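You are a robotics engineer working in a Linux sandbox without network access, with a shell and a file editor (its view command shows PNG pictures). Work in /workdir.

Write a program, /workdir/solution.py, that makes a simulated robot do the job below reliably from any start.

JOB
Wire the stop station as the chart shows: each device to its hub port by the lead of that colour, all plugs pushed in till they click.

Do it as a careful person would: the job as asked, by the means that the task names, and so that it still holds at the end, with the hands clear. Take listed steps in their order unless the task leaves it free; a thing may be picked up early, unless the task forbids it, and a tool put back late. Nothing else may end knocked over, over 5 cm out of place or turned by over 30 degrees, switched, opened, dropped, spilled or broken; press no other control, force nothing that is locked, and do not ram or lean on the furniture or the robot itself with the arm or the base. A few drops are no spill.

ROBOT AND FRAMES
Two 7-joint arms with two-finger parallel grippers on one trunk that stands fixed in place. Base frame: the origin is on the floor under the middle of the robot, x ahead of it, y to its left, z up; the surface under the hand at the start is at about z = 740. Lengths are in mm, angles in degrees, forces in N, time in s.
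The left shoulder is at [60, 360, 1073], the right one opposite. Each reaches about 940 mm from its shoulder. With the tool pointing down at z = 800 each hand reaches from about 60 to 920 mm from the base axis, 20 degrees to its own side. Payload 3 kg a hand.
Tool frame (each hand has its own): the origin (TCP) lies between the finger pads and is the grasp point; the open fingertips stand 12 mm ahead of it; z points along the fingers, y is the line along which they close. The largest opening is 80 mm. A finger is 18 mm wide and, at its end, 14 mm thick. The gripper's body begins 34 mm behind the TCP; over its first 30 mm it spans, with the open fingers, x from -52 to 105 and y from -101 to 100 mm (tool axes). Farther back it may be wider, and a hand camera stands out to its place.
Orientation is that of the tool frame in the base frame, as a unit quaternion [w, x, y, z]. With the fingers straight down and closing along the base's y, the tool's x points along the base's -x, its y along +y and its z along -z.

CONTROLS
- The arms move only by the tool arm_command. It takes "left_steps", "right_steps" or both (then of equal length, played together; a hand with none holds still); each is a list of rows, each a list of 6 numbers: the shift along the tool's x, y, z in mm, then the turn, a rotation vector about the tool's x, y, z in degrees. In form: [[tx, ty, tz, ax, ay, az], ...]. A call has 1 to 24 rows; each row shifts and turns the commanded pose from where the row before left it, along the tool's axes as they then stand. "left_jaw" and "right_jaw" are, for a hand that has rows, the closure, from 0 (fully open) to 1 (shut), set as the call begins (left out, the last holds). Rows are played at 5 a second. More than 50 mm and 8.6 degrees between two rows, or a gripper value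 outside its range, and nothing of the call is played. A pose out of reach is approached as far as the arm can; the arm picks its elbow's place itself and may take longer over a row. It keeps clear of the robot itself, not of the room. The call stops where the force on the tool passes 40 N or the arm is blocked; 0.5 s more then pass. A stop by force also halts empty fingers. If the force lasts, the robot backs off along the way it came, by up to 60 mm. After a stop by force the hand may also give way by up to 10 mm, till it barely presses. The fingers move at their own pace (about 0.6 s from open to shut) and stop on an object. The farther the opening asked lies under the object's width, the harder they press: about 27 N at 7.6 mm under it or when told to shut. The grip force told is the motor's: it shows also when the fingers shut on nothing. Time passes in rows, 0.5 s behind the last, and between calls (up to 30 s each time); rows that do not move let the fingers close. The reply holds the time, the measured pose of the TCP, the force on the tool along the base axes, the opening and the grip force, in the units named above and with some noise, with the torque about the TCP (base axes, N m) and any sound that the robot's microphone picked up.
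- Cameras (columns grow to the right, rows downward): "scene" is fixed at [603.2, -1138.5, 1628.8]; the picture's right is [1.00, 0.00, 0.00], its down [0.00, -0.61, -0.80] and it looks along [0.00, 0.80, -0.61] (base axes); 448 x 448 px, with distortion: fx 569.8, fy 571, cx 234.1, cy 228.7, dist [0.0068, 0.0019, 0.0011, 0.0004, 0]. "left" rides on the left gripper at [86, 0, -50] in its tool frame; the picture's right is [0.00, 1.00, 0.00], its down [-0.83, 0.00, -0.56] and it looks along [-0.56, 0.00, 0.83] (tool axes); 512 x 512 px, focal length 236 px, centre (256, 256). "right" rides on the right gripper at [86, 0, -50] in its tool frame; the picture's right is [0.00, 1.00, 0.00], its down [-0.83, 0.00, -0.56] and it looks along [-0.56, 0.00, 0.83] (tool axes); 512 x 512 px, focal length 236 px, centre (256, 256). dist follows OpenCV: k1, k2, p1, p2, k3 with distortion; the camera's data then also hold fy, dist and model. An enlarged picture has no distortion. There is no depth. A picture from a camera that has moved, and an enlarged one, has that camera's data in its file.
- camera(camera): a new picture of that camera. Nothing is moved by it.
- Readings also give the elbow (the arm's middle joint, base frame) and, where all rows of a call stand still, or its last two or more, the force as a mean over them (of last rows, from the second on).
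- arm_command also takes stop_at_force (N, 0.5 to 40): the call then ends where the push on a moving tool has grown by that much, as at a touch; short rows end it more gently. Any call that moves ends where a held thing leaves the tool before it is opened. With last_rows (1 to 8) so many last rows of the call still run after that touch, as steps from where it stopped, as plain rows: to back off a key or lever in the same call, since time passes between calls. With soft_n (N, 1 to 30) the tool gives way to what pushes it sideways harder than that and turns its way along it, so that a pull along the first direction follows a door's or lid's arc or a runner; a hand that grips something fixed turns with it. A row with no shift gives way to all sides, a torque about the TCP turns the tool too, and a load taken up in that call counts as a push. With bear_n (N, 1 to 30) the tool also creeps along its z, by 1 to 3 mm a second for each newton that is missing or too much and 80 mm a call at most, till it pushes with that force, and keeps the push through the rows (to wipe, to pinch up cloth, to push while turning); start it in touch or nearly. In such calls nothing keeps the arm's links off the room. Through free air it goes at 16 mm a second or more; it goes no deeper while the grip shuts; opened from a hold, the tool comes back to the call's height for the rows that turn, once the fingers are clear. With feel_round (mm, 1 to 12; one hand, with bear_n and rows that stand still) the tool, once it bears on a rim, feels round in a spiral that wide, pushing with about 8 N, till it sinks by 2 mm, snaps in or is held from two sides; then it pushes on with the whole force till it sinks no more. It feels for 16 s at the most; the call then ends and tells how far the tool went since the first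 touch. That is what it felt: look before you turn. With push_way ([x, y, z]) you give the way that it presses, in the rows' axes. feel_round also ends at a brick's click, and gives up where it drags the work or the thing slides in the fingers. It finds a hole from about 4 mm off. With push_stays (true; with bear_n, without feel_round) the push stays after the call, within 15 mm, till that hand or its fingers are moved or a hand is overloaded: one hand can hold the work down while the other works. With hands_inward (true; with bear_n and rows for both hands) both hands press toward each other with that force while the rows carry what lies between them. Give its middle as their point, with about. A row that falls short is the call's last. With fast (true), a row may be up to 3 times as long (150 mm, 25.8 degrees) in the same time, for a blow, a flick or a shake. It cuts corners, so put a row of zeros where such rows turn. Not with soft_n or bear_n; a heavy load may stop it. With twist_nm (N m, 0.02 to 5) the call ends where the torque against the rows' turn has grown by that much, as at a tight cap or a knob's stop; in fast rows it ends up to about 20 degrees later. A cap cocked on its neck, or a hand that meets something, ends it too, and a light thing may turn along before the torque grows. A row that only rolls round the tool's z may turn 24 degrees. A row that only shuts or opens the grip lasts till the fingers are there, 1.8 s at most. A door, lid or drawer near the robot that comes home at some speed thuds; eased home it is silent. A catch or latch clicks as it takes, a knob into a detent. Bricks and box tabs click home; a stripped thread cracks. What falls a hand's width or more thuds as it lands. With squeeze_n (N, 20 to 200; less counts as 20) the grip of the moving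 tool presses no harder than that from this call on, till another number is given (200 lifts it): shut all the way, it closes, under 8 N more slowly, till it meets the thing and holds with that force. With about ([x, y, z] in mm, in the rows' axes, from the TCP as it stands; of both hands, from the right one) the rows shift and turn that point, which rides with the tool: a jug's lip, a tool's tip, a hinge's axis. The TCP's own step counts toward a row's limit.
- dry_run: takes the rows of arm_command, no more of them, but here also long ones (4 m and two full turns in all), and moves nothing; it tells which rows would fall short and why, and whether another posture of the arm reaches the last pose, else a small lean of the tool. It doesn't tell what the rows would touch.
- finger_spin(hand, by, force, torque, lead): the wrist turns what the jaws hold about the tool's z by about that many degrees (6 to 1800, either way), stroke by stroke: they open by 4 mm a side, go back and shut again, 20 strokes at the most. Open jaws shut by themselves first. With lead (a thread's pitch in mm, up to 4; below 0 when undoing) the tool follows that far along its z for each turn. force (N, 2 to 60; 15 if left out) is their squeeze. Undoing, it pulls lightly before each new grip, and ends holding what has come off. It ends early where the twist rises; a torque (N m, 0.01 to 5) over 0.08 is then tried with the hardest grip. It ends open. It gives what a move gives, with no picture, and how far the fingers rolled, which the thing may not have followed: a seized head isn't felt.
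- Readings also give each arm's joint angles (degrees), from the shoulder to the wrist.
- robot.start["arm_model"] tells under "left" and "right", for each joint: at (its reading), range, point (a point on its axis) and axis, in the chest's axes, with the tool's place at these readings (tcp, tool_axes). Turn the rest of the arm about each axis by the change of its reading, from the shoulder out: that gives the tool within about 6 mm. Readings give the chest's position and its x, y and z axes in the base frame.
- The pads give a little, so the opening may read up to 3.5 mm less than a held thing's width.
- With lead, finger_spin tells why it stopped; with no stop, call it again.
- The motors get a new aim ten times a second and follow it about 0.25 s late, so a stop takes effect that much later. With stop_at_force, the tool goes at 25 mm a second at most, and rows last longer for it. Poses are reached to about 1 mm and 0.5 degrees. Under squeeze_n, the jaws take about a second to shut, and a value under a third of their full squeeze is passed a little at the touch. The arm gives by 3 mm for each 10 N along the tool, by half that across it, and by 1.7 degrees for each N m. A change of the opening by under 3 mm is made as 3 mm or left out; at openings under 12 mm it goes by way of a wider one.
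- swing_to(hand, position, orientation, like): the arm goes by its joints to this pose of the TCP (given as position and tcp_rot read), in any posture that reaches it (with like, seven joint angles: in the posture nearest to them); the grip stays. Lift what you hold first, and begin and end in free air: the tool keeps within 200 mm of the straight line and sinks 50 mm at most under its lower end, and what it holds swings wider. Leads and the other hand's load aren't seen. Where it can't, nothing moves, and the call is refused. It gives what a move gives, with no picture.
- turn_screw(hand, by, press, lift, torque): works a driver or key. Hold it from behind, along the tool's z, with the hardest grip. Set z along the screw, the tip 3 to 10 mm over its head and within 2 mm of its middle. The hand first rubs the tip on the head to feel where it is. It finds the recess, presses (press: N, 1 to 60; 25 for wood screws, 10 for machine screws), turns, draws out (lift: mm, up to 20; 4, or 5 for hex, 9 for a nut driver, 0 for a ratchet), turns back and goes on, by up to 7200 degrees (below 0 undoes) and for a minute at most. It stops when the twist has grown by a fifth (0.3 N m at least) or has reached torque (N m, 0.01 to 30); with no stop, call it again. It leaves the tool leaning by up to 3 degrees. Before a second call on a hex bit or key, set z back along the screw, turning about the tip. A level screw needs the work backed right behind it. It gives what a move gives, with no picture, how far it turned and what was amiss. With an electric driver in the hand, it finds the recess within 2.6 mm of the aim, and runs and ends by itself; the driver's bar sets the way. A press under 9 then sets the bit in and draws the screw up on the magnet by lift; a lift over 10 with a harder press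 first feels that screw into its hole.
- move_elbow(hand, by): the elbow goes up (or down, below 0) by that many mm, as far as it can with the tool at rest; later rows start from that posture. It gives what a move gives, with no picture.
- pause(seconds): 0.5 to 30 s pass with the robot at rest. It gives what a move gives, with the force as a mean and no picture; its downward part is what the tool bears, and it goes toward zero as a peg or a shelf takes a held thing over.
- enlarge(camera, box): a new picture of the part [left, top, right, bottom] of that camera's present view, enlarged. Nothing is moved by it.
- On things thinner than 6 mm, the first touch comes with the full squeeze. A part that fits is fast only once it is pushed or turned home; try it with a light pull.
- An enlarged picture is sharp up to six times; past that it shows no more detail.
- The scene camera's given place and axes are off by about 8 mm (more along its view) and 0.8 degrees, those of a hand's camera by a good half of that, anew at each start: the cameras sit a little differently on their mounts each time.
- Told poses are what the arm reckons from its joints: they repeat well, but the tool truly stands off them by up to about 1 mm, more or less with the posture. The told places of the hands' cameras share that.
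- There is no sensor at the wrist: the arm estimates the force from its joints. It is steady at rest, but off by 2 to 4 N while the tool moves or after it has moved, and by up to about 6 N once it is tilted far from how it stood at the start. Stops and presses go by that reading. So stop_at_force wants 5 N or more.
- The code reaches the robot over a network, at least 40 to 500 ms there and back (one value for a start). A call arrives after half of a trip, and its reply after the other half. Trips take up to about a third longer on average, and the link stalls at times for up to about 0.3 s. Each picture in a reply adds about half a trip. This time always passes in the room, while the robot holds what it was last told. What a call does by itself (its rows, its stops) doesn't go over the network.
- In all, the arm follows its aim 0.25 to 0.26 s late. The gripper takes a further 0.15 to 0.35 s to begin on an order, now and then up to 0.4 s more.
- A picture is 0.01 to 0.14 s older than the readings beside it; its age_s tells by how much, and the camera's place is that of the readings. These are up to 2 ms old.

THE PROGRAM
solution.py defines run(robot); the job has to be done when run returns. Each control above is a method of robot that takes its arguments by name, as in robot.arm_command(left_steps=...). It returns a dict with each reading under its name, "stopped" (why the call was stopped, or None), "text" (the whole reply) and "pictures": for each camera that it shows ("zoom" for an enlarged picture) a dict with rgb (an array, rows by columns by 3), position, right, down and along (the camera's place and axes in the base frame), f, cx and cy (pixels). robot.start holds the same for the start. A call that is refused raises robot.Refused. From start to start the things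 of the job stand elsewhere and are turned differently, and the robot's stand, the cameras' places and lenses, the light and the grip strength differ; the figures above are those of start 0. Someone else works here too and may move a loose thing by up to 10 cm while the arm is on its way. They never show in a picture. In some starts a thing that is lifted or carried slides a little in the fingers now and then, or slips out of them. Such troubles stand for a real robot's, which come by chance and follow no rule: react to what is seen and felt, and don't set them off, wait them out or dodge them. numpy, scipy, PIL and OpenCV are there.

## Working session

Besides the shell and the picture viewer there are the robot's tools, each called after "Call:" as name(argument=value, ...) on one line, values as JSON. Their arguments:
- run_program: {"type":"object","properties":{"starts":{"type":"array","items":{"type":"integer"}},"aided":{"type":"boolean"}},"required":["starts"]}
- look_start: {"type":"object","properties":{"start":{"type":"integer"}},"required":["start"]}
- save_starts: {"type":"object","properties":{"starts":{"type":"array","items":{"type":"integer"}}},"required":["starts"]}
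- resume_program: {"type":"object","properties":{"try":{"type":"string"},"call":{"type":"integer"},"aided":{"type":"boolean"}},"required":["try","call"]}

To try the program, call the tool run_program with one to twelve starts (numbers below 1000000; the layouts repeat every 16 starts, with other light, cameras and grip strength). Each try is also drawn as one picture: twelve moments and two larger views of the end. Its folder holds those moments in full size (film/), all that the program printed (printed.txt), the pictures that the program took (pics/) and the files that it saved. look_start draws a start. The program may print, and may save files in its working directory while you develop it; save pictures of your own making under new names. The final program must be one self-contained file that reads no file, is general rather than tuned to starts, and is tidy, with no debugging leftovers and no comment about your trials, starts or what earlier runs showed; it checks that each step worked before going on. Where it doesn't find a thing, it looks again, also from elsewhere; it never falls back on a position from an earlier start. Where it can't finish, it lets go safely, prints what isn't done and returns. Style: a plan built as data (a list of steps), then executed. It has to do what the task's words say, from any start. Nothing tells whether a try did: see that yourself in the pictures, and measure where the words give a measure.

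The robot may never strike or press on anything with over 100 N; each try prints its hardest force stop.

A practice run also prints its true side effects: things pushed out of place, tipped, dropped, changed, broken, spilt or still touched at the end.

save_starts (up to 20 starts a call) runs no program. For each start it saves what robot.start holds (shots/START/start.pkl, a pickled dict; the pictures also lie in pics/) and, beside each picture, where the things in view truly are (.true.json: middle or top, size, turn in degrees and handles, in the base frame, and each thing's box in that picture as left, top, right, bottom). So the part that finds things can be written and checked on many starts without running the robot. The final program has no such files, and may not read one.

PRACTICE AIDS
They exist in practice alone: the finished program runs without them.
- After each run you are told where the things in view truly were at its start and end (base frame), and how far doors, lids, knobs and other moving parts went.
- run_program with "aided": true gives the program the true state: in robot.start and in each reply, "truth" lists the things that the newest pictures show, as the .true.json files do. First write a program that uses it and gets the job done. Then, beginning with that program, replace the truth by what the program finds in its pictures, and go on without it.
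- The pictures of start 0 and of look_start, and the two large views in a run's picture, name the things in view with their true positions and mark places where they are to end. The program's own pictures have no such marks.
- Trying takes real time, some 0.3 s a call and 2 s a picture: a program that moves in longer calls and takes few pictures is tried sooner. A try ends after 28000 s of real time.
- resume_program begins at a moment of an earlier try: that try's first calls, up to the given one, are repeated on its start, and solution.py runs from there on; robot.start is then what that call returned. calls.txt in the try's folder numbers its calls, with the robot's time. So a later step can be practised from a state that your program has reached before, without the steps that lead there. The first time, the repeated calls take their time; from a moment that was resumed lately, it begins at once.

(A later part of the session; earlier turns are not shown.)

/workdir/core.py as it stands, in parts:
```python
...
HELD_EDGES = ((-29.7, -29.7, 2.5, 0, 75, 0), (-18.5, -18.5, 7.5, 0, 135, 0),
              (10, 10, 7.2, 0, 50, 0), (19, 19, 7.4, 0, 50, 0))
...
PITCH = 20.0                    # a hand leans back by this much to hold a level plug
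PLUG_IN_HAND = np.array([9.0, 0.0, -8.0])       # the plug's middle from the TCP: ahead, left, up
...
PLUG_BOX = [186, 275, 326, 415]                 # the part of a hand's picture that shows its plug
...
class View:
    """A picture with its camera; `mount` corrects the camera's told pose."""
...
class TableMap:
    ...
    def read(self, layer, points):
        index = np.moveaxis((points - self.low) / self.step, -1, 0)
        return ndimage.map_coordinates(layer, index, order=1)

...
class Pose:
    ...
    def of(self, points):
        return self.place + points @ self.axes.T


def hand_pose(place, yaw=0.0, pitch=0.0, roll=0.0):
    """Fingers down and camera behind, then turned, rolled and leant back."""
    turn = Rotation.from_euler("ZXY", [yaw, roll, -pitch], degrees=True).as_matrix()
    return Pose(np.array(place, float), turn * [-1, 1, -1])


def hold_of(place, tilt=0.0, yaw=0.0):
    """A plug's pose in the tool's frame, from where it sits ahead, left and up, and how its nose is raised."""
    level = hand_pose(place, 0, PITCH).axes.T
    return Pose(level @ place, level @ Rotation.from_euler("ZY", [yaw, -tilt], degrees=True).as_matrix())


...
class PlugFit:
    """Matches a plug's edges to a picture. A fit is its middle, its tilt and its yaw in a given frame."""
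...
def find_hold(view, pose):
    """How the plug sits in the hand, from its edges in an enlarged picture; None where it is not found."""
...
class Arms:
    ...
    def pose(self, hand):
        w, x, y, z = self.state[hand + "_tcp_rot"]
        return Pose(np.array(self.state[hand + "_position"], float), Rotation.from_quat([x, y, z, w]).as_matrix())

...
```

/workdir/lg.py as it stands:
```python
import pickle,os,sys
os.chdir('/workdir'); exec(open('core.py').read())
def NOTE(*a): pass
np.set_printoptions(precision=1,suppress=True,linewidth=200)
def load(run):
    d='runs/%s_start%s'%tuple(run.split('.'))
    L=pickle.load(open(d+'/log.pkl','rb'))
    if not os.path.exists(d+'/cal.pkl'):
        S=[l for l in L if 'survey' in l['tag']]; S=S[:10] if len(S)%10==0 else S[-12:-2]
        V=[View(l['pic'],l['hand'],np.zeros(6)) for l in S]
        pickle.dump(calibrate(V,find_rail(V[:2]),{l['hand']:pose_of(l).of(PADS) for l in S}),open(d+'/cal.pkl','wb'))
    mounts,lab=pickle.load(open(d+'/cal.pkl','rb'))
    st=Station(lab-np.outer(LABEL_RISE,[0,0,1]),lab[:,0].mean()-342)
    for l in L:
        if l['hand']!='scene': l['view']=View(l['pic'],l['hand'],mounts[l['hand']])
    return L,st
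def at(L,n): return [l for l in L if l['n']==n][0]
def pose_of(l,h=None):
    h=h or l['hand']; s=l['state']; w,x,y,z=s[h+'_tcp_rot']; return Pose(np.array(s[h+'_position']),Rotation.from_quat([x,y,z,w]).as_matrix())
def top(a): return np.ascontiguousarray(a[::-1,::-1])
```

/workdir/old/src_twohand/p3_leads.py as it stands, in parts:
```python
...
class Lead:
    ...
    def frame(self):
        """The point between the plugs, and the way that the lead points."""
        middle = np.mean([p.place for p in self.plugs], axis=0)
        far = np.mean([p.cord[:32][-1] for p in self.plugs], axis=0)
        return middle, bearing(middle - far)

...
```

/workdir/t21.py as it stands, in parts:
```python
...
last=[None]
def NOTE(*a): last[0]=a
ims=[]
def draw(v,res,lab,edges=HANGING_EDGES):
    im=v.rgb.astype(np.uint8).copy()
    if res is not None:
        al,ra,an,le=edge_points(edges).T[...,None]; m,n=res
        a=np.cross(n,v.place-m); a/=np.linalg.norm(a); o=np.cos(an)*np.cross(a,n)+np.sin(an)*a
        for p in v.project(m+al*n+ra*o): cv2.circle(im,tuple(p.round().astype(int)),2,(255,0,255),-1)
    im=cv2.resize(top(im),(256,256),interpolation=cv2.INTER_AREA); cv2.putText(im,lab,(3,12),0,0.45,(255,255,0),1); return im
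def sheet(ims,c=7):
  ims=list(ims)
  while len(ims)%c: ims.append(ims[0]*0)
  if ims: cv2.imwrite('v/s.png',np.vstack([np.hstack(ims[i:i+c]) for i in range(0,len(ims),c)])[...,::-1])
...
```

```bash
cd /workdir && python3 sm.py 029; awk '$1==118,$1==144' runs/029_start42/trace.txt | cut -c1-200
```

```text
start40 (8) OK 
    30:blue-Tr(0.0) 
    !51 catch_plug the hanging plug is off 
    
    !68 catch_plug the hanging plug is off 
    * * 109:red-Cr(120) * * 173:white-Tr(0.2) * * 218:yellow-Cl(-90) * * 284:green-Tl(0.1) * *
start41 (9) OK 
    30:yellow-Tr(0.0) * [short 66] [short 71] 
    !79 plug_into_hub the yellow plug does not click in 
    [pop 88] * [short 120] [short 125] [short 130] 
    !133 plug_into_hub the yellow plug does not click in 
    [pop 142] * [short 174] [short 179] [short 184] 
    !187 plug_into_hub the yellow plug does not click in 
    [pop 196] * [short 228] [short 233] [short 238] 
    !241 plug_into_hub the yellow plug does not click in 
    [pop 250] 265:red-Cr(120) * * 330:green-Tl(0.1) 
    !352 catch_plug the hanging plug is off 
    * * 395:white-Cl(-80) 
    !417 catch_plug the hanging plug is off 
    * * 483:yellow-Tl(0.0) * [short 519] [short 524] [short 529] 
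    !532 plug_into_hub the yellow plug does not click in 
    [pop 541] * [short 573] [short 578] [short 583] 
    !586 plug_into_hub the yellow plug does not click in 
    [pop 595] * [short 627] [short 632] [short 637] 
    !640 plug_into_hub the yellow plug does not click in 
    [pop 649] * [short 681] [short 686] [short 691] 
    !694 plug_into_hub the yellow plug does not click in 
    [pop 703] 718:blue-Cr(30) * * 783:yellow-Cl(90) * [short 837] [short 842] [short 847] 
    !850 plug_into_hub the yellow plug does not click in 
    [pop 859] 
    !876 catch_plug the hanging plug is off 
    * *
start42 (10) OK 
    30:blue-Tr(0.1) * * 76:white-Cr(120) * 
    !143 plug_into_hub the white plug does not click in 
    [pop 152] 
    !169 catch_plug the hanging plug is off 
    * * 212:yellow-Tl(0.1) [left 234] [left 234] 
    !236 carry_to_rail stopped in row 8 (right hand): the held thing left the tool; the commanded pose is now the measured one 
    [left 236] * * 277:green-Cl(-90) * * 343:red-Tr(1.8) * *
start43 (11) OK 
    30:blue-Tl(0.1) 
    !51 catch_plug the hanging plug is off 
    * * 94:red-Cr(120) [thud 119] 
    !139 carry_to_rail a red plug sits badly in the fingers 
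    
    !161 carry_to_rail stopped in row 18 (right hand): the force on the tool passed its limit at 42 N (the readings are from af
    [short 162] * * 210:white-Tl(0.1) * * 256:yellow-Cr(-90) * * 322:green-Tl(0.9) * *
start44 (12) Not done: reading the chart. 
    
    !34 read_chart the chart cannot be read 
    
    !46 read_chart the chart cannot be read 
   
start45 (13) OK 
    30:red-Cr(30) * * 95:blue-Cl(70) 
    !115 catch_plug the hanging plug is off 
    * * 191:white-Tl(0.1) * * 237:yellow-Cl(-90) * * 303:green-Tl(0.1) * *
start46 (14) Not done: plugging in the leads. The yellow lead is not in. The green lead is not in. The white lead is not in. 
    30:blue-Tl(0.1) 
    !51 catch_plug the hanging plug is off 
    
    !68 catch_plug the hanging plug is off 
    
    !85 catch_plug the hanging plug is off 
    
    !104 catch_plug the blue lead was missed 
    [thud 115] [thud 115] 118:red-Cr(120) * * 193:blue-Tl(2.2) * * 249:white-Cl(-90) [left 291] [thud 291] [left 291] [thud 291] 
    !293 carry_to_rail stopped in row 19 (right hand): the held thing left the tool; the commanded pose is now the measured one
    [left 293] 
    !316 plug_into_device a white plug sits badly in the fingers 
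    * [short 355] [short 360] [short 365] 
    !368 plug_into_hub the white plug does not click in 
    [pop 377] * [short 409] [short 414] [short 418] [short 419] 
    !422 plug_into_hub the white plug does not click in 
    [pop 431] 446:white-Tr(0.3) * [short 482] [short 487] [short 492] 
    !495 plug_into_hub the white plug does not click in 
    [pop 504]
start47 (15) OK 
    30:blue-Tl(0.1) 
    !51 catch_plug the hanging plug is off 
    * * 93:white-Cr(120) * * 162:green-Cl(30) 
    !183 catch_plug the hanging plug is off 
    * * 249:yellow-Cr(-90) * * 315:red-Cr(30) * *
118 enlarge left
  #  HOLD [ 8.4  0.2 -6.3  2.   0.1] 70.40811
  # plug_into_device
119 t 278.8 r [687.3, -330.9, 802.2] F [0.8, 1.3, 1.6] w 13.6  held [ 8.7 -1.1 -7.2] tilt 88  
120 enlarge right
  #  HOLD [ 7.9 -0.3 -7.4 -1.4  0.6] 74.59911
121 t 281.2 r [702.4, -329.7, 792.6] F [0.3, 1.0, 0.2] w 13.6  held [ 8.4 -0.2 -7.8] tilt 90  
122 t 285.9 r [717.7, -329.3, 792.6] F [-0.4, 0.1, -1.5] w 13.6  held [ 8.2 -0.7 -7.7] tilt 89 stopped in row 4 (right hand): it sank and bears again, or is held from two sides; the commanded pose is 
  # [14.8  0.8 -0.4]
123 t 287.2 r [717.8, -329.3, 792.7] F [-0.4, -0.3, -0.5] w 25.5   
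124 t 288.8 r [693.2, -329.2, 857.3] F [1.3, 1.4, -0.3] w 25.5   
125 t 291.3 r [485.8, -514.0, 1000.5] F [0.5, 1.3, 0.3] w 25.5   
  # plug_into_hub
126 t 292.5 l [685.9, -94.1, 833.5] F [-1.5, 0.9, 3.3] w 13.8  held [ 9.1  0.1 -6.5] tilt 92  
127 t 293.9 l [685.6, -95.7, 802.6] F [-1.1, 0.0, 3.6] w 13.8  held [ 9.4 -0.3 -6.6] tilt 92  
128 enlarge left
  #  HOLD [ 9.3  0.6 -6.   5.3  0.5] 71.5009
129 t 296.2 l [701.6, -95.2, 792.2] F [-0.2, 0.5, 3.0] w 13.8  held [ 9.  -0.7 -6.4] tilt 87  
130 t 303.3 l [714.1, -95.3, 794.3] F [-0.3, 0.8, 1.7] w 13.8  held [ 8.6  0.1 -6.4] tilt 86 stopped in row 4 (left hand): it sank and bears again, or is held from two sides; the commanded pose is now
  # [12.9 -0.   1.7]
131 t 305.1 l [689.0, -95.0, 794.3] F [0.2, 1.5, 2.9] w 13.8  held [ 8.7 -0.2 -6.4] tilt 85  
132 t 306.1 l [686.7, -95.1, 800.4] F [-0.3, 1.4, 2.7] w 13.8  held [ 8.9  0.2 -6.6] tilt 87  
133 enlarge left
  #  HOLD [ 7.9  1.  -5.3  5.1  1.7] 78.818825
134 t 308.5 l [702.2, -95.6, 791.3] F [0.7, 2.4, 3.6] w 13.8  held [ 9.4 -0.1 -6.5] tilt 86  
135 t 315.8 l [714.0, -95.1, 794.6] F [0.1, 0.2, 1.7] w 13.8  held [ 8.8 -0.1 -6.7] tilt 85 stopped in row 4 (left hand): it sank and bears again, or is held from two sides; the commanded pose is now 
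  # [11.5  0.4  2.9]
136 t 317.6 l [689.5, -94.7, 795.0] F [1.1, 1.7, 3.0] w 13.8  held [ 9.2 -0.4 -6. ] tilt 85  
137 t 318.6 l [687.4, -95.6, 799.3] F [1.9, 1.5, 3.1] w 13.8  held [ 9.2 -0.1 -6.5] tilt 86  
138 enlarge left
  #  HOLD [ 7.7  0.1 -5.6  4.7  1.6] 74.46372
139 t 320.8 l [702.3, -95.1, 792.2] F [0.1, -0.2, 2.7] w 13.8  held [ 9.3 -0.6 -6.4] tilt 87  
140 t 327.1 l [714.1, -95.0, 794.5] F [-7.0, 3.3, 5.9] w 13.8  held [ 8.7  0.  -6.6] tilt 85 stopped in row 4 (left hand): it sank and bears again, or is held from two sides; the commanded pose is now
  # [11.4 -0.3  2.6]
141 t 328.8 l [689.7, -94.7, 794.2] F [-0.7, 1.0, 2.0] w 13.8  held [ 9.1 -0.3 -6.2] tilt 85  
142 camera left
143 camera right
  # TROUBLE plug_into_hub the white plug does not click in 
  # keep_one_hold
144 t 331.5 l [664.8, -94.6, 794.4] F [-0.3, -0.2, 2.1] w 13.8  held [ 9.  -0.4 -6.4] tilt 85  
```

```bash
cd /workdir && awk '$1==226,$1==237' runs/029_start42/trace.txt | cut -c1-190; echo; awk '$1==282,$1==316' runs/029_start46/trace.txt | cut -c1-190; echo;  awk '$1==114,$1==163' runs/029_start43/trace.txt | cut -c1-190; cat t24.py
```

```text
226 t 557.4 l [596.5, 1.0, 1159.1] F [0.2, 0.7, 0.8] w 13.8  held [10.5 -0.  -8.1] tilt 91  
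227 t 561.3 l [596.3, 0.6, 1249.1] F [-0.2, 1.8, 2.1] w 13.8  held [ 9.7 -0.6 -8.1] tilt 91  
228 t 563.2 r [562.0, -54.4, 884.7] F [0.6, 2.1, -0.8] w 80.0   
229 enlarge right
  #  HANG right yellow [-3.7 -8.  -2. ] 3 [  4.2  -1.8 -99.9] [74.8]
230 t 565.6 r [531.0, -14.6, 881.8] F [-0.5, 2.1, -0.1] w 80.0   
231 enlarge right
  #  HANG right yellow [0. 0. 0.] 3 [  5.7  -3.8 -99.8] [70.2]
232 t 567.1 r [531.0, -14.4, 883.1] F [-0.5, 1.3, 1.3] w 80.0   
233 t 568.9 r [531.1, -14.4, 883.2] F [-0.7, 1.5, 1.2] w 13.8  held [ 9.7 -0.4 -8.2] tilt 3  
  # put_cord_down
  # hoist
  # catch_plug
  # carry_to_rail
234 t 571.2 l [600.2, 50.7, 1184.4] F [-0.2, 1.8, 3.3] w 13.8  held [ 9.8  0.3 -8.4] tilt 90 stopped in row 8 (right hand): the held thing left the tool; the commanded pose is now the measur
234 t 571.2 r [558.1, -60.3, 891.5] F [0.9, 2.3, 0.5] w 0.0  stopped in row 8 (right hand): the held thing left the tool; the commanded pose is now the measured one 
235 camera left
236 camera right
  # TROUBLE carry_to_rail stopped in row 8 (right hand): the held thing left the tool; the commanded pose is now the measured one 
  # keep_one_hold
237 t 573.3 r [558.1, -60.2, 891.5] F [0.9, 2.6, 0.6] w 26.0   

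282 t 692.8 r [645.3, -0.1, 1148.4] F [-4.2, 0.4, 1.1] w 13.2  held [ 13.7   0.  -10.4] tilt 91  
283 t 698.2 r [645.1, 0.2, 1159.3] F [-3.0, -0.1, 1.6] w 13.2  held [ 13.9  -0.2 -10.3] tilt 91  
284 t 701.8 r [644.9, 0.1, 1249.3] F [-3.0, 1.0, -2.0] w 13.2  held [ 14.1  -0.1 -10.3] tilt 91  
285 t 703.4 l [610.4, 54.2, 883.9] F [4.2, -3.3, 0.2] w 79.7   
286 enlarge left
  #  HANG left white [40.9  6.  -5. ] 2 [  3.2  -2.4 -99.9] [65.6]
287 t 705.9 l [624.0, 13.5, 878.6] F [4.0, -3.2, -0.4] w 79.7   
288 enlarge left
  #  HANG left white [0. 0. 0.] 2 [  5.1   0.5 -99.9] [55.6]
289 t 707.0 l [623.7, 12.4, 879.1] F [3.7, -4.0, -0.2] w 79.7   
290 t 708.8 l [623.8, 12.5, 879.1] F [3.5, -4.1, -0.1] w 13.9  held [ 7.9  0.  -7.7] tilt 1  
  # carry_to_rail
291 t 713.4 l [660.8, 121.2, 900.0] F [1.0, -0.6, 1.2] w 13.9  held [ 9.2 -0.2 -8. ] tilt 89 stopped in row 19 (right hand): the held thing left the tool; the commanded pose is now the measu
291 t 713.4 r [660.2, -156.7, 1053.9] F [-3.2, 0.3, -0.9] w 0.0  stopped in row 19 (right hand): the held thing left the tool; the commanded pose is now the measured one thud
292 camera left
293 camera right
  # TROUBLE carry_to_rail stopped in row 19 (right hand): the held thing left the tool; the commanded pose is now the measured one 
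  # keep_one_hold
294 t 716.9 r [533.0, -565.1, 1000.2] F [-3.1, 1.0, 0.1] w 0.0   
  # pull_out
  # start_afresh
  # clear_hands
  # choose_lead
  # take_lead
  # hoist
295 t 721.1 l [643.9, 121.9, 1198.5] F [0.5, -1.0, 0.0] w 13.9  held [ 9.1  0.1 -7.5] tilt 89  
296 t 724.7 l [621.9, -51.3, 1249.2] F [0.6, -0.8, 0.8] w 13.9  held [ 8.4 -0.4 -8.2] tilt 88  
  # catch_plug
297 t 728.5 r [647.6, -119.9, 882.8] F [-4.1, -2.1, -2.8] w 79.7   
298 t 731.5 l [622.3, -51.4, 1113.1] F [1.3, -0.2, 1.3] w 13.9  held [ 8.7  0.2 -8.1] tilt 89  
299 t 736.9 l [622.3, -51.4, 1125.0] F [1.2, -2.0, 0.3] w 13.9  held [ 8.7  0.1 -8. ] tilt 89  
300 t 742.4 l [621.7, -51.4, 1136.1] F [2.0, -1.1, 0.4] w 13.9  held [ 9.1  0.6 -8.1] tilt 89  
301 t 747.8 l [621.8, -51.0, 1147.8] F [0.9, -1.7, 1.0] w 13.9  held [ 9.3  0.3 -7.8] tilt 89  
302 t 753.2 l [621.2, -50.5, 1159.4] F [1.3, -0.5, 1.8] w 13.9  held [ 8.7  0.3 -7.4] tilt 89  
303 t 756.8 l [620.8, -49.9, 1248.7] F [1.8, -0.6, 1.4] w 13.9  held [ 9.4  0.2 -7.7] tilt 89  
304 t 758.4 r [610.6, -54.2, 884.6] F [-1.7, -0.8, -3.6] w 79.7   
305 enlarge right
  #  HANG right white [-11.1  -4.   17. ] 36 [-47.6 -33.7 -81.2] [68.3]
306 t 760.9 r [571.9, -10.8, 900.7] F [-3.2, -0.3, -2.0] w 79.7   
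307 enlarge right
  #  HANG right white [1. 0. 0.] 35 [-46.4 -30.6 -83.2] [68.5]
308 t 762.0 r [572.6, -10.8, 902.3] F [-4.8, 0.4, -3.0] w 79.7   
309 t 763.6 r [572.6, -10.8, 901.9] F [-4.1, 0.2, -2.7] w 13.4  held [ 17.5   1.  -11.4] tilt 3  
  # put_cord_down
  # hoist
  # catch_plug
  # carry_to_rail
310 t 769.0 l [685.1, 24.5, 968.2] F [1.2, 0.1, 0.8] w 13.9  held [ 8.9 -0.5 -8.2] tilt 89  
310 t 769.0 r [689.5, -244.6, 881.3] F [-4.7, 3.3, 0.9] w 13.4  held [ 18.5   0.7 -12.3] tilt 85  
311 t 772.0 l [723.6, -121.2, 837.3] F [0.1, 0.1, 1.4] w 13.9  held [ 9.4 -0.8 -7.3] tilt 89  
311 t 772.0 r [733.7, -378.5, 837.4] F [-2.9, 0.9, 0.7] w 13.4  held [ 18.3   0.5 -11.4] tilt 85  
312 enlarge left
  #  HOLD [ 9.3 -0.1 -7.3  1.2  0.4] 71.442276
  # plug_into_device
313 t 773.9 r [734.7, -379.4, 800.1] F [-3.6, 2.8, 1.4] w 13.4  held [ 18.2   0.3 -11.2] tilt 85  
314 enlarge right
  #  HOLD [ 24.6  -1.   -5.9 -11.3  -0.7] 65.455025
315 camera left
316 camera right

114 t 282.1 l [615.1, 27.4, 890.7] F [-1.7, -1.3, -4.9] w 79.9   
115 t 284.1 l [615.2, 27.5, 890.7] F [-1.7, -1.0, -4.9] w 13.8  held [ 9.2  0.5 -8.3] tilt 3  
  # put_cord_down
116 t 289.0 r [614.1, -157.1, 844.2] F [0.5, 0.9, 0.9] w 3.5   
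117 t 290.7 r [614.1, -157.0, 844.2] F [0.6, 0.7, 0.4] w 25.7   
118 t 292.5 r [614.8, -157.4, 913.9] F [-0.4, -0.4, -0.3] w 25.7   
119 t 295.0 r [534.4, -399.3, 999.9] F [1.4, 0.9, 0.4] w 25.7   thud
  # hoist
120 t 299.9 l [627.9, 50.6, 1199.9] F [-2.9, -1.0, -3.8] w 13.5  held [ 9.4  0.6 -7.4] tilt 49  
121 t 304.3 l [647.1, 20.2, 1248.5] F [0.3, 0.9, -1.9] w 13.5  held [ 8.9 -0.2 -7.5] tilt 135  
  # catch_plug
122 t 308.4 r [648.7, -98.9, 884.3] F [-3.0, 2.3, 0.3] w 79.9   
123 t 311.8 l [647.6, 20.5, 1112.8] F [0.1, -0.4, -2.0] w 13.5  held [ 9.4  0.5 -6.8] tilt 135  
124 t 317.5 l [647.6, 20.4, 1124.2] F [0.0, 0.3, -0.8] w 13.5  held [ 9.4  0.6 -7.2] tilt 135  
125 t 323.3 l [647.1, 20.3, 1135.6] F [-0.7, 0.4, -1.9] w 13.5  held [ 8.9 -0.3 -7.6] tilt 135  
126 t 329.0 l [646.9, 20.2, 1146.9] F [1.4, -0.1, 0.4] w 13.5  held [ 9.1 -0.2 -6.9] tilt 135  
127 t 334.8 l [646.5, 20.0, 1158.8] F [0.4, -0.6, -1.0] w 13.5  held [ 9.5  0.  -7.8] tilt 135  
128 t 338.7 l [646.3, 20.6, 1249.1] F [1.3, 0.5, -1.8] w 13.5  held [ 8.7  0.4 -7.1] tilt 135  
129 t 340.7 r [611.8, -34.8, 884.0] F [-3.5, 1.8, -0.4] w 79.9   
130 enlarge right
  #  HANG right red [ 51.6 -15.  -33. ] 11 [ 19.    2.  -98.2] [68.]
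131 t 344.5 r [635.6, -1.5, 852.3] F [-2.3, 0.9, 0.0] w 79.9   
132 enlarge right
  #  HANG right red [0. 1. 0.] 11 [ 19.5   1.3 -98.1] [68.9]
133 t 346.4 r [635.7, 0.1, 851.5] F [-2.2, 1.1, -0.1] w 79.9   
134 t 348.3 r [635.8, 0.1, 851.6] F [-2.0, 0.9, -0.3] w 13.8  held [ 9.9 -0.4 -7.9] tilt 4  
  # carry_to_rail
135 t 354.2 l [700.9, 139.4, 916.9] F [0.9, -0.2, -0.9] w 13.5  held [ 9.1 -0.4 -7.9] tilt 135  
135 t 354.2 r [708.8, -126.8, 856.4] F [0.0, -0.5, 0.0] w 13.8  held [ 9.2  0.8 -7.4] tilt 89  
136 t 356.3 l [724.3, 128.0, 838.3] F [-0.4, -0.8, -0.5] w 13.5  held [ 8.7  0.  -7.3] tilt 135  
136 t 356.3 r [735.7, -130.3, 838.2] F [-0.9, 1.6, 0.2] w 13.8  held [ 9.3  0.3 -7.2] tilt 89  
137 enlarge left
  #  HOLD [23.1  1.1 -5.8 -9.4  1.2] 53.062016
138 camera left
139 camera right
  # TROUBLE carry_to_rail a red plug sits badly in the fingers 
  # keep_one_hold
140 t 360.8 l [699.9, 128.3, 838.4] F [1.4, 0.0, -1.0] w 13.5  held [ 9.1 -0.3 -7.4] tilt 135  
141 t 362.3 l [699.3, 128.6, 838.4] F [1.5, 0.2, -1.0] w 25.7   
142 t 364.8 l [675.6, 128.3, 903.8] F [0.1, 0.2, -1.7] w 25.7   
143 t 368.7 l [537.0, 440.5, 1001.2] F [0.4, -2.5, 1.1] w 25.7   
  # pull_out
  # start_afresh
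  # clear_hands
  # choose_lead
  # take_lead
  # hoist
144 t 374.3 r [645.8, -131.4, 1199.3] F [1.0, 1.3, -1.0] w 13.8  held [ 9.2  0.4 -7.3] tilt 89  
145 t 378.8 r [623.5, 71.0, 1248.5] F [-0.2, -0.2, 1.2] w 13.8  held [ 9.7  0.9 -7.5] tilt 89  
  # catch_plug
146 t 383.8 l [647.7, 140.0, 882.9] F [-0.2, -0.1, -3.8] w 79.7   
147 t 387.1 r [623.1, 71.0, 1114.2] F [-1.9, -0.1, -0.2] w 13.8  held [ 9.9  0.6 -7.2] tilt 89  
148 t 392.9 r [623.2, 70.8, 1125.9] F [1.1, -0.2, 0.4] w 13.8  held [10.   0.8 -6.9] tilt 89  
149 t 398.6 r [622.9, 70.7, 1136.9] F [-0.2, 1.2, 0.6] w 13.8  held [10.3  0.7 -6.9] tilt 89  
150 t 404.4 r [622.2, 70.3, 1148.4] F [-0.7, 1.0, 0.9] w 13.8  held [ 9.6  0.5 -7.4] tilt 89  
151 t 410.1 r [622.8, 70.3, 1159.6] F [-0.9, 0.0, 0.7] w 13.8  held [ 9.9  0.2 -7.6] tilt 89  
152 t 414.1 r [622.1, 70.0, 1249.3] F [-0.4, 0.1, 0.3] w 13.8  held [ 9.9  0.6 -7.3] tilt 89  
153 t 416.0 l [612.4, 75.0, 883.5] F [-3.1, -0.7, -3.7] w 79.7   
154 enlarge left
  #  HANG left red [-23.4   2.    8. ] 27 [-36.9  25.  -89.5] [74.5]
155 t 419.3 l [560.9, 28.4, 892.8] F [-1.2, -0.9, -4.2] w 79.7   
156 enlarge left
  #  HANG left red [0. 0. 0.] 27 [-36.4  23.4 -90.2] [76.6]
157 t 421.3 l [560.8, 28.5, 892.7] F [-1.1, -0.9, -4.4] w 79.7   
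158 t 423.4 l [560.7, 28.8, 892.2] F [-1.0, -1.4, -4.2] w 13.5  held [12.  -0.2 -8. ] tilt 1  
  # put_cord_down
  # hoist
  # catch_plug
  # carry_to_rail
159 t 428.0 l [655.7, 140.9, 919.2] F [4.6, -8.6, 0.4] w 13.5  held [11.2  0.2 -8.3] tilt 85 stopped in row 18 (right hand): the force on the tool passed its limit at 42 N (the readings are 
159 t 428.0 r [647.7, -95.4, 1063.8] F [-1.5, 8.8, -4.1] w 13.8  held [ 9.4  0.  -6.7] tilt 93 stopped in row 18 (right hand): the force on the tool passed its limit at 42 N (the readings ar
160 camera left
161 camera right
  # TROUBLE carry_to_rail stopped in row 18 (right hand): the force on the tool passed its limit at 42 N (the readings are from after the stop); the commanded pose is now the measured one 
  # keep_one_hold
162 t 432.3 l [655.3, 136.5, 923.5] F [1.2, -0.8, -0.8] w 25.7   
SHORT ["left hand out of reach, approached as far as the arm can: row 1 (row 1: the arm can't take that pose from this posture; short by 0.0 mm and 3.0 degrees)"] [-28.2, 34.8, 54.8, 112.8, 
163 t 434.0 l [636.5, 136.3, 984.9] F [1.3, 0.3, -3.0] w 25.7   
exec(open('lg.py').read())
import time
last=[0]
def NOTE(*a): last[0]=a
ims=[]
for r in sys.argv[1:]:
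    L,st=load(r)
    for l in L:
        if l['box']==PLUG_BOX and l['truth']:
            p=pose_of(l); t=min([t for t in l['truth'] if 'plug' in t['name']],key=lambda t:np.linalg.norm(t['centre']-p.place))
            lev=p.axes@hand_pose([0,0,0],0,PITCH).axes.T
            v=l['view']; t0=time.time()
            try: h=find_hold(v,p)
            except Trouble: h=hold_of(last[0][2][:3],*last[0][2][3:])
            e=np.array([*(p.place+p.axes@h.place-t['centre'])@lev, np.degrees(np.arccos(-(p.axes@h.axes[:,0])[2]))-t['tilt']])
            if abs(e[0])>3 or abs(e[1])>1.6 or abs(e[2])>2 or abs(e[3])>2.5 or last[0][3]<55:
                print(r,l['n'],l['hand'],t['name'],'true',(t['centre']-p.place)@lev,'fit',last[0][2],'err',e,'%.0f'%last[0][3],'%.1fs'%(time.time()-t0))
                im=v.rgb.astype(np.uint8).copy(); f=PlugFit(v,None,HELD_EDGES,p); m,n=p.place+p.axes@h.place,p.axes@h.axes[:,0]
                a=np.cross(n,v.place-m); a/=np.linalg.norm(a); o=np.cos(f.angle)*np.cross(a,n)+np.sin(f.angle)*a
                for q in v.project(m+f.along*n+f.radius*o): cv2.circle(im,tuple(q.round().astype(int)),2,(255,0,255),-1)
                im=cv2.resize(im,(360,360),interpolation=cv2.INTER_AREA); cv2.putText(im,'%s %d'%(r,l['n']),(3,12),0,0.45,(255,255,0),1); ims.append(im)
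            else: print('.',end='')
ims=ims[:15]
while len(ims)%5: ims.append(ims[0]*0)
if ims: cv2.imwrite('v/s.png',np.vstack([np.hstack(ims[i:i+5]) for i in range(0,len(ims),5)])[...,::-1])
```

```bash
cd /workdir && cat > mkhold.py <<'E'
exec(open('lg.py').read())
import glob
D=[]
for r in sys.argv[1:]:
  for d in sorted(glob.glob('runs/%s_start*'%r)):
    run='%s.%s'%(r,d.split('start')[1])
    try: L,st=load(run)
    except Exception as e: print(run,e); continue
    seen=[]
    for l in L:
        if l['box']==PLUG_BOX and l['truth']:
            p=pose_of(l); ps=[t for t in l['truth'] if 'plug' in t['name']]
            if not ps: continue
            t=min(ps,key=lambda t:np.linalg.norm(t['centre']-p.place))
            if np.linalg.norm(t['centre']-p.place)>35: continue
            pic={k:(np.asarray(x,np.uint8) if k=='rgb' else x) for k,x in l['pic'].items()}
            mount=pickle.load(open(d+'/cal.pkl','rb'))[0][l['hand']]
            D.append(dict(run=run,n=l['n'],pic=pic,hand=l['hand'],mount=mount,edge=st.edge,pose=(p.place,p.axes),true=t,colour=t['name'].split()[0]))
pickle.dump(D,open('hold.pkl','wb')); print(len(D))
E
python3 mkhold.py 028 029; cat > t36.py <<'E'
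exec(open('t21.py').read().split("if __name__")[0])
D=pickle.load(open('hold.pkl','rb'))
if len(sys.argv)>1: exec(open(sys.argv[1]).read())
E={};T=[]
for d in D[::int(sys.argv[2]) if len(sys.argv)>2 else 1]:
    v=View(d['pic'],d['hand'],d['mount']); t=d['true']; p=Pose(*d['pose']); t0=time.time()
    lev=p.axes@hand_pose([0,0,0],0,PITCH).axes.T
    find_hold(v,p); T.append(time.time()-t0); fit,m=last[0][2:4]; h=hold_of(fit[:3],*fit[3:])
    e=np.array([*(p.of(h.place)-t['centre'])@lev, np.degrees(np.arccos(-(p.axes@h.axes[:,0])[2]))-t['tilt'],fit[4],m])
    if abs(e[0])>3.5 or abs(e[1])>1.8 or abs(e[2])>2.2 or abs(e[3])>2.9 or m<60:
        print(d['run'],d['n'],d['colour'],'true',(t['centre']-p.place)@lev,'fit',fit,'err',e)
        ims.append(draw(v,(p.of(h.place),p.axes@h.axes[:,0]),'%s %d'%(d['run'],d['n']),HELD_EDGES))
    if abs(e[3])<5: E.setdefault(d['colour'],[]).append(e)
for c in E: print(c,len(E[c]),np.mean(E[c],0),np.std(E[c],0))
print('%.1fs'%np.mean(T)); sheet(ims[:24],6)
E
timeout 570 python3 t36.py
```

```text
251
028.32 72 blue true [ 8.6  0.4 -8. ] fit [ 7.4 -0.1 -6.6  7.4 -0.3] err [-1.2 -0.4  1.5  3.6 -0.3 72.6]
028.32 230 white true [ 9.8  0.1 -8.3] fit [22.9  1.1  0.9 -1.5  2.5] err [ 13.1   1.1   9.1 -23.6   2.5  70.4]
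028.32 258 white true [ 9.2 -0.5 -7.7] fit [20.7 -0.2  0.9 -1.7 -0.1] err [ 11.5   0.2   8.6 -24.8  -0.1  66.6]
028.32 390 green true [ 8.3 -0.   4.7] fit [ 19.6   0.2  -6.4 -11.4  -1. ] err [ 11.4   0.2 -11.1 -12.5  -1.   59.4]
028.32 424 green true [12.6 -1.1 -6.3] fit [24.7 -1.1  2.  -2.4 -1.5] err [ 12.1  -0.    8.3 -10.4  -1.5  61.7]
028.32 569 green true [12.4 -0.6 -9.8] fit [11.   0.  -9.  20.   0.4] err [-1.4  0.6  0.8 -0.1  0.4 59.7]
028.32 651 white true [10.3  0.2 -8.4] fit [  8.   -0.7 -18.6 -16.7  -2. ] err [ -2.3  -0.9 -10.1 -42.7  -2.   65.7]
028.32 679 white true [ 8.5 -0.5 -8.6] fit [19.9 -0.4 -0.1 -3.1  0.3] err [ 11.4   0.1   8.5 -32.9   0.3  61.1]
028.32 707 white true [ 9.1 -0.2 -8.4] fit [20.8 -0.3  0.8 -1.6 -0.2] err [ 11.7  -0.1   9.3 -27.5  -0.2  68.7]
028.32 849 white true [ 8.8  0.1 -9.1] fit [18.7  1.7  0.8  0.2  2.9] err [  9.9   1.6   9.8 -23.    2.9  64.7]
028.32 877 white true [ 7.8 -0.7 -8.7] fit [19.2  0.3  0.2 -3.4  2.6] err [ 11.3   1.    8.9 -26.7   2.6  64.4]
028.32 905 white true [ 8.6 -0.2 -9. ] fit [19.4  0.9  0.8 -1.2  2. ] err [ 10.8   1.2   9.8 -24.3   2.   64.6]
028.33 135 green true [12.7 -0.4 -8. ] fit [23.7 -0.6  2.1 -2.  -0.9] err [11.  -0.2 10.1 -2.9 -0.9 69.1]
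028.34 313 green true [10.6  1.3 -7.2] fit [ 9.4  0.6 -7.1  4.2  0.2] err [-1.2 -0.7  0.1 -0.7  0.2 59.8]
029.40 262 yellow true [ 7.9  0.4 -5.9] fit [ 6.1  0.9 -1.2 12.   2.9] err [-1.8  0.4  4.7 11.3  2.9 72.2]
029.41 54 yellow true [13.4  0.9 -7.4] fit [14.5 -0.  -7.5  2.2  0.7] err [ 1.1 -0.9 -0.1  3.2  0.7 66.1]
029.41 74 yellow true [13.8  0.9 -7.5] fit [24.9  0.4 -6.7 -8.5  0.7] err [11.  -0.5  0.8 -6.2  0.7 69. ]
029.41 108 yellow true [10.9  0.4 -9.1] fit [ 9.4 -0.2 -8.4  2.6  0.6] err [-1.5 -0.6  0.7  3.6  0.6 67.2]
029.41 123 yellow true [10.4  0.8 -9. ] fit [ 7.8 -0.4 -7.   6.3 -1. ] err [-2.6 -1.2  2.   5.4 -1.  71.7]
029.41 128 yellow true [10.6  0.8 -9.1] fit [ 9.3  0.2 -8.4  3.7  0.1] err [-1.2 -0.6  0.7  3.4  0.1 72.1]
029.41 162 yellow true [10.4  0.1 -7.4] fit [ 8.6  0.6 -6.8  2.4  2.6] err [-1.8  0.5  0.5  3.3  2.6 72.2]
029.41 761 blue true [ 9.3  0.5 -8.3] fit [ 8.4  0.3 -7.4  2.  -0.2] err [-0.8 -0.2  0.9  3.  -0.2 71.3]
029.41 906 yellow true [16.1  0.8 -9. ] fit [21.6  0.2 -7.1 -7.7  0.5] err [ 5.5 -0.6  1.9 -8.4  0.5 65.5]
029.42 128 white true [ 9.4 -0.3 -7.6] fit [ 9.3  0.6 -6.   5.3  0.5] err [-0.1  0.9  1.6  3.2  0.5 71.5]
029.42 133 white true [ 8.9  0.2 -6.6] fit [ 7.9  1.  -5.3  5.1  1.7] err [-1.   0.8  1.4  3.   1.7 78.8]
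029.42 138 white true [ 8.3 -1.2 -6.6] fit [ 7.7  0.1 -5.6  4.7  1.6] err [-0.5  1.3  1.   3.6  1.6 74.5]
029.43 137 red true [ 8.7  0.  -7.3] fit [23.1  1.1 -5.8 -9.4  1.2] err [ 14.4   1.1   1.5 -54.4   1.2  53.1]
029.43 192 red true [ 9.3 -0.1 -9.5] fit [ 9.4  0.9 -7.3  3.6  1.8] err [ 0.1  1.   2.2  2.6  1.8 67.7]
029.45 75 red true [ 8.   0.2 -9. ] fit [21.  -0.4 -6.3 -9.6  0.4] err [ 13.   -0.6   2.7 -11.6   0.4  67.4]
029.45 156 blue true [ 9.4  0.7 -7.1] fit [22.  -0.2 -5.7 -9.7 -1.1] err [12.6 -0.9  1.4 -8.6 -1.1 68.4]
029.45 161 blue true [  8.1   0.6 -11.2] fit [  7.6  -0.7  -9.6 -12.3  -0.9] err [-0.5 -1.3  1.6  5.2 -0.9 72.2]
029.45 174 blue true [ 9.1  0.4 -9.1] fit [ 8.6  0.3 -7.8  1.  -0.4] err [-0.5 -0.2  1.3  2.9 -0.4 73.5]
029.45 291 yellow true [ 8.5  0.  -9.7] fit [ 6.9 -0.4 -7.9  3.6  0.1] err [-1.6 -0.4  1.8  3.8  0.1 74.1]
029.45 338 green true [ 8.6  0.1 -8.3] fit [23.6 -0.3 -7.  -9.8  0.3] err [15.1 -0.4  1.4 -9.5  0.3 69.7]
029.46 163 red true [ 9.2  0.2 -8.2] fit [ 6.8 -0.2 -6.4  4.  -1.9] err [-2.4 -0.5  1.7  5.9 -1.9 70.6]
029.46 219 blue true [10.4  0.  -9.3] fit [ 7.2 -0.1 -7.8  3.7 -2.3] err [-3.2 -0.1  1.5  4.8 -2.3 70.5]
029.46 224 blue true [10.2 -0.9 -9.2] fit [ 6.6 -0.4 -6.3  8.4 -2.1] err [-3.6  0.5  3.   6.5 -2.1 65.3]
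029.46 314 white true [ 18.2   0.3 -11.2] fit [ 24.6  -1.   -5.9 -11.3  -0.7] err [ 6.4 -1.3  5.3 -5.9 -0.7 65.5]
029.46 340 white true [10.4 -0.3 -9. ] fit [ 8.3 -0.2 -8.2  4.6 -2.6] err [-2.1  0.1  0.8  4.5 -2.6 73.8]
029.46 399 white true [12.8 -0.3 -8.9] fit [12.7  0.5 -8.   2.9 -0.4] err [-0.1  0.8  0.9  4.  -0.4 70.4]
029.47 135 white true [ 9.6 -0.1 -8.5] fit [10.3  0.6 -7.7  0.8  0.2] err [ 0.7  0.7  0.9  2.9  0.2 71.7]
blue 31 [-0.6  0.2  0.3  0.9  0.3 71.8] [0.8 0.4 0.7 1.3 1.  2.8]
red 34 [-0.4  0.1  0.2  0.1  0.2 71. ] [0.5 0.4 0.7 0.7 0.5 3.4]
white 50 [-0.3  0.2  0.2  0.7  0.  72.2] [0.7 0.5 0.7 1.3 0.8 3.2]
yellow 78 [-0.6 -0.2 -0.   0.5  0.1 71.6] [0.7 0.5 0.6 1.2 0.7 3.6]
green 36 [ 0.   0.1  0.5  0.2  0.1 67.7] [2.  0.6 1.7 0.9 0.7 3.6]
0.5s
```

View /workdir/v/s.png

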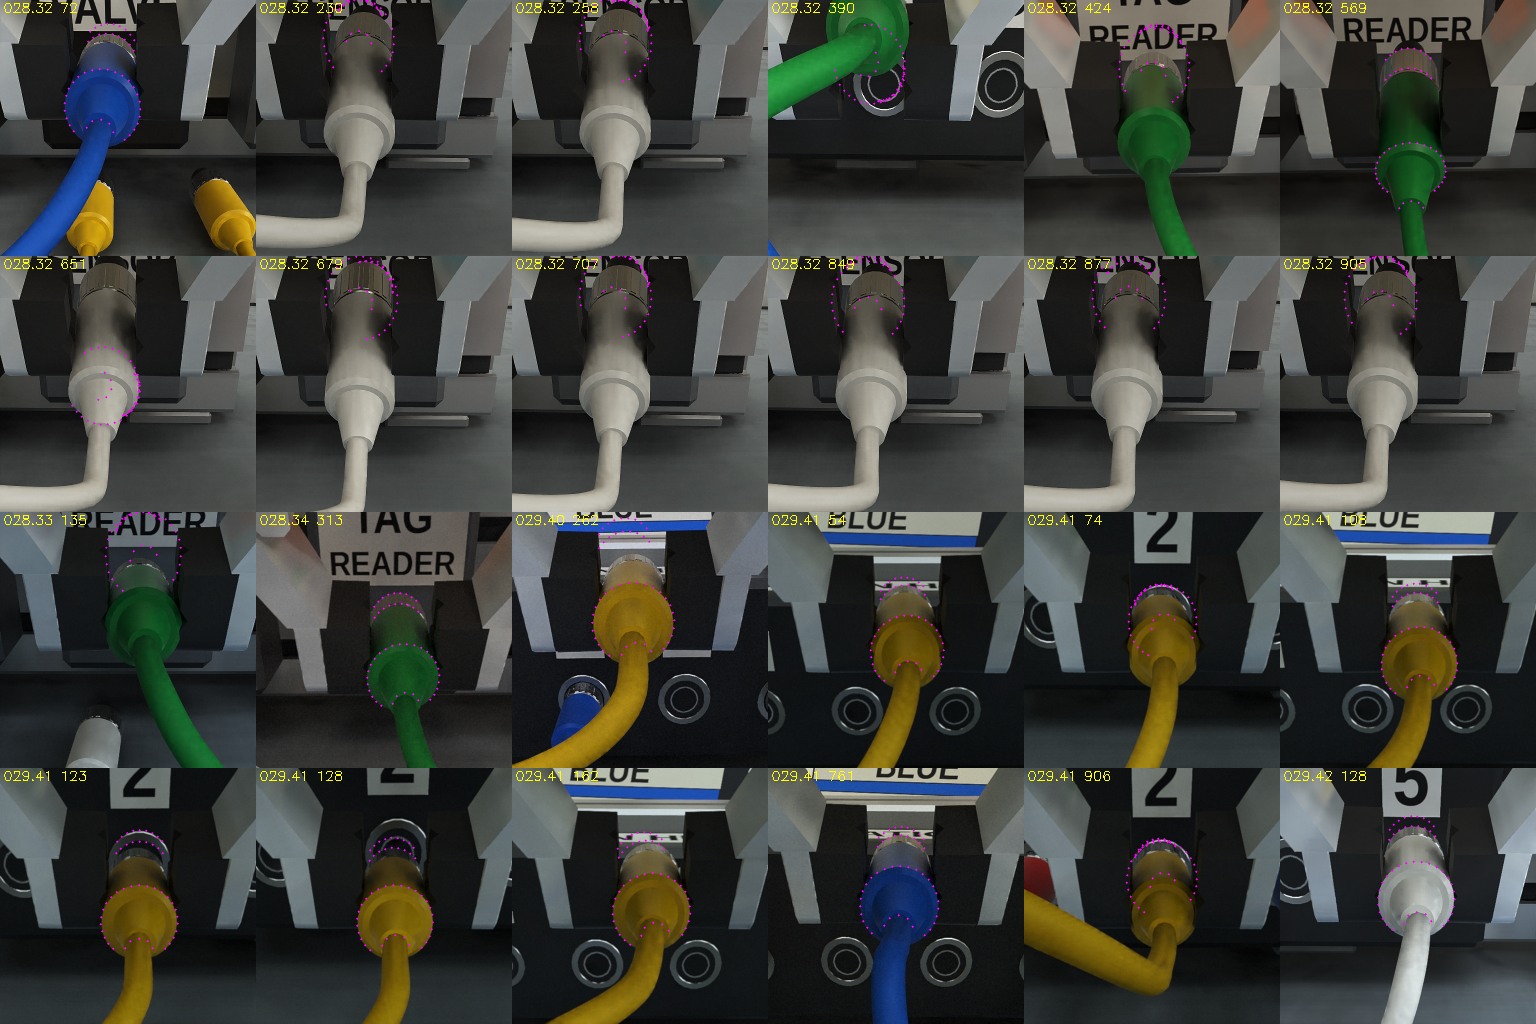

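```bash
cd /workdir && cat > h1.py <<'E'
import os
from scipy.stats import qmc
P=eval(os.environ.get('P','{}'))
HELD_EDGES=P.get('E',((-29.7, -29.7, 2.5, 0, 75, 0), (-18.5, -18.5, 7.5, 0, 160, 0),(10, 10, 7.2, 0, 50, 0), (19, 19, 7.4, 0, 50, 0)))
def beam(fitter,score,fits,stages):
    rng=np.random.default_rng(0)
    sight = fitter.frame.axes.T@(fitter.frame.place-fitter.view.place); sight /= np.linalg.norm(sight)
    aside = np.cross(sight, [1, 0, 0]) / np.hypot(*sight[1:])
    B=block_diag([sight, aside, np.cross(aside, sight)], np.eye(2))
    for keep,n,width,spans in stages:
        s=np.concatenate([score(f,width) for f in np.array_split(fits,len(fits)//2000+1)])
        fits=fits[np.argsort(-s)[:keep]]
        for _ in range(3):
            steps=rng.normal(size=(keep,n,5))*spans; steps[:,0]=0
            tries=fits[:,None]+steps@B
            fits=tries[np.arange(keep),score(tries.reshape(-1,5),width).reshape(keep,n).argmax(1)]
    return fits[score(fits,width).argmax()]
def find_hold(view,pose):
    lev=pose.axes @ hand_pose([0, 0, 0], 0, PITCH).axes.T
    fitter = PlugFit(view, Pose(pose.place+lev@PLUG_IN_HAND, lev))
    K=P.get('K',1)
    def match(fits,width):
        c=np.linalg.norm(fitter.steps(fits,HELD_EDGES,fitter.image,width),axis=-1)
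        return (c/(c+K)).mean(1)
    def score(fits,width):
        return match(fits,width)-P.get('L',0.01)*np.log1p((fits/P.get('S',[3,1,2,5,2]))**2).sum(-1)
    fits=(2*qmc.Sobol(5,seed=0).random(2**14)-1)*[12,1,10,28,0]
    fit=beam(fitter,score,fits,((100,12,0.5,(2,0.3,0.5,2,1)),(20,30,0.3,(1,0.2,0.3,1,1)),(4,100,0.2,(0.5,0.1,0.15,0.5,0.5))))
    m=match(fit,0.2)[0]
    fit[:3]+=PLUG_IN_HAND
    NOTE("","HOLD",fit,100*m)
E
cat > t37.py <<'E'
exec(open('t21.py').read().split("if __name__")[0])
D=pickle.load(open('hold.pkl','rb'))
exec(open(sys.argv[1]).read())
E=[];T=[]
for d in D:
    v=View(d['pic'],d['hand'],d['mount']); t=d['true']; p=Pose(*d['pose']); t0=time.time()
    lev=p.axes@hand_pose([0,0,0],0,PITCH).axes.T
    find_hold(v,p); T.append(time.time()-t0); fit,m=last[0][2:4]; h=hold_of(fit[:3],*fit[3:])
    e=np.array([*(p.of(h.place)-t['centre'])@lev, np.degrees(np.arccos(-(p.axes@h.axes[:,0])[2]))-t['tilt'],fit[4],m]); E.append(e)
    if abs(e[0])>4 or abs(e[3])>3.5:
        if len(sys.argv)>2: print(d['run'],d['n'],d['colour'],'true',(t['centre']-p.place)@lev,'fit',fit,'err',e)
        ims.append(draw(v,(p.of(h.place),p.axes@h.axes[:,0]),'%s %d'%(d['run'],d['n']),HELD_EDGES))
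E=np.array(E); g=abs(E[:,3])<6
print(P,'>6:',(~g).sum(),'>3:',(abs(E[:,3])>3).sum(),'>2:',(abs(E[:,3])>2).sum(),E[g].mean(0),E[g].std(0),'min m',E[g,5].min().round(),'%.1fs'%np.mean(T)); sheet(ims[:24],6)
E
(P="{}" python3 t37.py h1.py v; P="dict(L=0)" python3 t37.py h1.py) > o1.txt & (P="dict(L=0.02)" python3 t37.py h1.py; P="dict(K=0.5)" python3 t37.py h1.py;  P="dict(K=2)" python3 t37.py h1.py) > o2.txt; wait; cat o1.txt o2.txt
```

```text
028.32 258 white true [ 9.2 -0.5 -7.7] fit [  8.7  -0.8 -17.  -12.4  -1.6] err [ -0.5  -0.3  -9.3 -35.5  -1.6  61.7]
028.32 390 green true [ 8.3 -0.   4.7] fit [ 13.2   0.   -5.  -11.2  -0.6] err [  4.9   0.   -9.7 -12.3  -0.6  54.5]
028.32 651 white true [10.3  0.2 -8.4] fit [ 10.1  -0.6 -18.2 -13.9  -1.6] err [ -0.2  -0.8  -9.8 -39.9  -1.6  62.1]
028.32 679 white true [ 8.5 -0.5 -8.6] fit [  7.8  -0.8 -19.3 -13.4  -1.7] err [ -0.6  -0.3 -10.7 -43.3  -1.7  59.2]
028.32 905 white true [ 8.6 -0.2 -9. ] fit [  7.1  -0.8 -19.4 -17.8  -1.8] err [ -1.5  -0.6 -10.4 -40.9  -1.8  63.4]
029.42 138 white true [ 8.3 -1.2 -6.6] fit [ 7.9  0.1 -5.6  4.8  1.7] err [-0.4  1.3  1.   3.7  1.7 74.3]
029.43 137 red true [ 8.7  0.  -7.3] fit [24.4 -0.7 -6.1 -9.3 -3.8] err [ 15.8  -0.7   1.2 -54.3  -3.8  56.3]
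029.45 161 blue true [  8.1   0.6 -11.2] fit [  7.4  -0.6  -9.6 -12.3  -0.9] err [-0.7 -1.2  1.6  5.2 -0.9 70.2]
029.45 291 yellow true [ 8.5  0.  -9.7] fit [ 7.1 -0.4 -8.   3.6  0.1] err [-1.4 -0.4  1.8  3.7  0.1 73.6]
029.46 181 red true [ 9.4 -0.5 -9.6] fit [ 8.5  0.  -8.1  3.4 -0.7] err [-0.9  0.5  1.5  4.1 -0.7 70. ]
029.46 219 blue true [10.4  0.  -9.3] fit [ 7.8  0.3 -8.2  3.4 -1. ] err [-2.6  0.3  1.2  4.4 -1.  69.4]
029.46 314 white true [ 18.2   0.3 -11.2] fit [  2.9   1.2  -7.  -14.2  -1.1] err [-15.3   0.8   4.2  -8.8  -1.1  57.7]
029.46 340 white true [10.4 -0.3 -9. ] fit [ 7.6  0.3 -8.   4.3 -0.9] err [-2.8  0.6  1.   4.3 -0.9 72.5]
029.46 399 white true [12.8 -0.3 -8.9] fit [11.7  0.1 -7.9  2.3 -1.7] err [-1.   0.4  1.1  3.5 -1.7 70. ]
{} >6: 7 >3: 16 >2: 34 [-0.5 -0.   0.1  0.4  0.  69.5] [0.7 0.5 0.6 1.1 0.6 4. ] min m 57.0 0.3s
{'L': 0} >6: 12 >3: 25 >2: 45 [-0.4 -0.   0.1  0.5  0.  69.7] [0.8 0.5 1.  1.2 0.8 3.8] min m 57.0 0.3s
{'L': 0.02} >6: 4 >3: 14 >2: 27 [-0.5 -0.   0.1  0.3  0.  69.3] [0.9 0.5 0.7 1.1 0.6 4.3] min m 52.0 0.3s
{'K': 0.5} >6: 6 >3: 12 >2: 30 [-0.5 -0.   0.   0.3 -0.  80.3] [0.7 0.5 0.6 1.  0.6 3.2] min m 69.0 0.3s
{'K': 2} >6: 10 >3: 23 >2: 45 [-0.4 -0.   0.2  0.5  0.  56.3] [1.  0.5 0.9 1.2 0.6 4.4] min m 43.0 0.3s
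```

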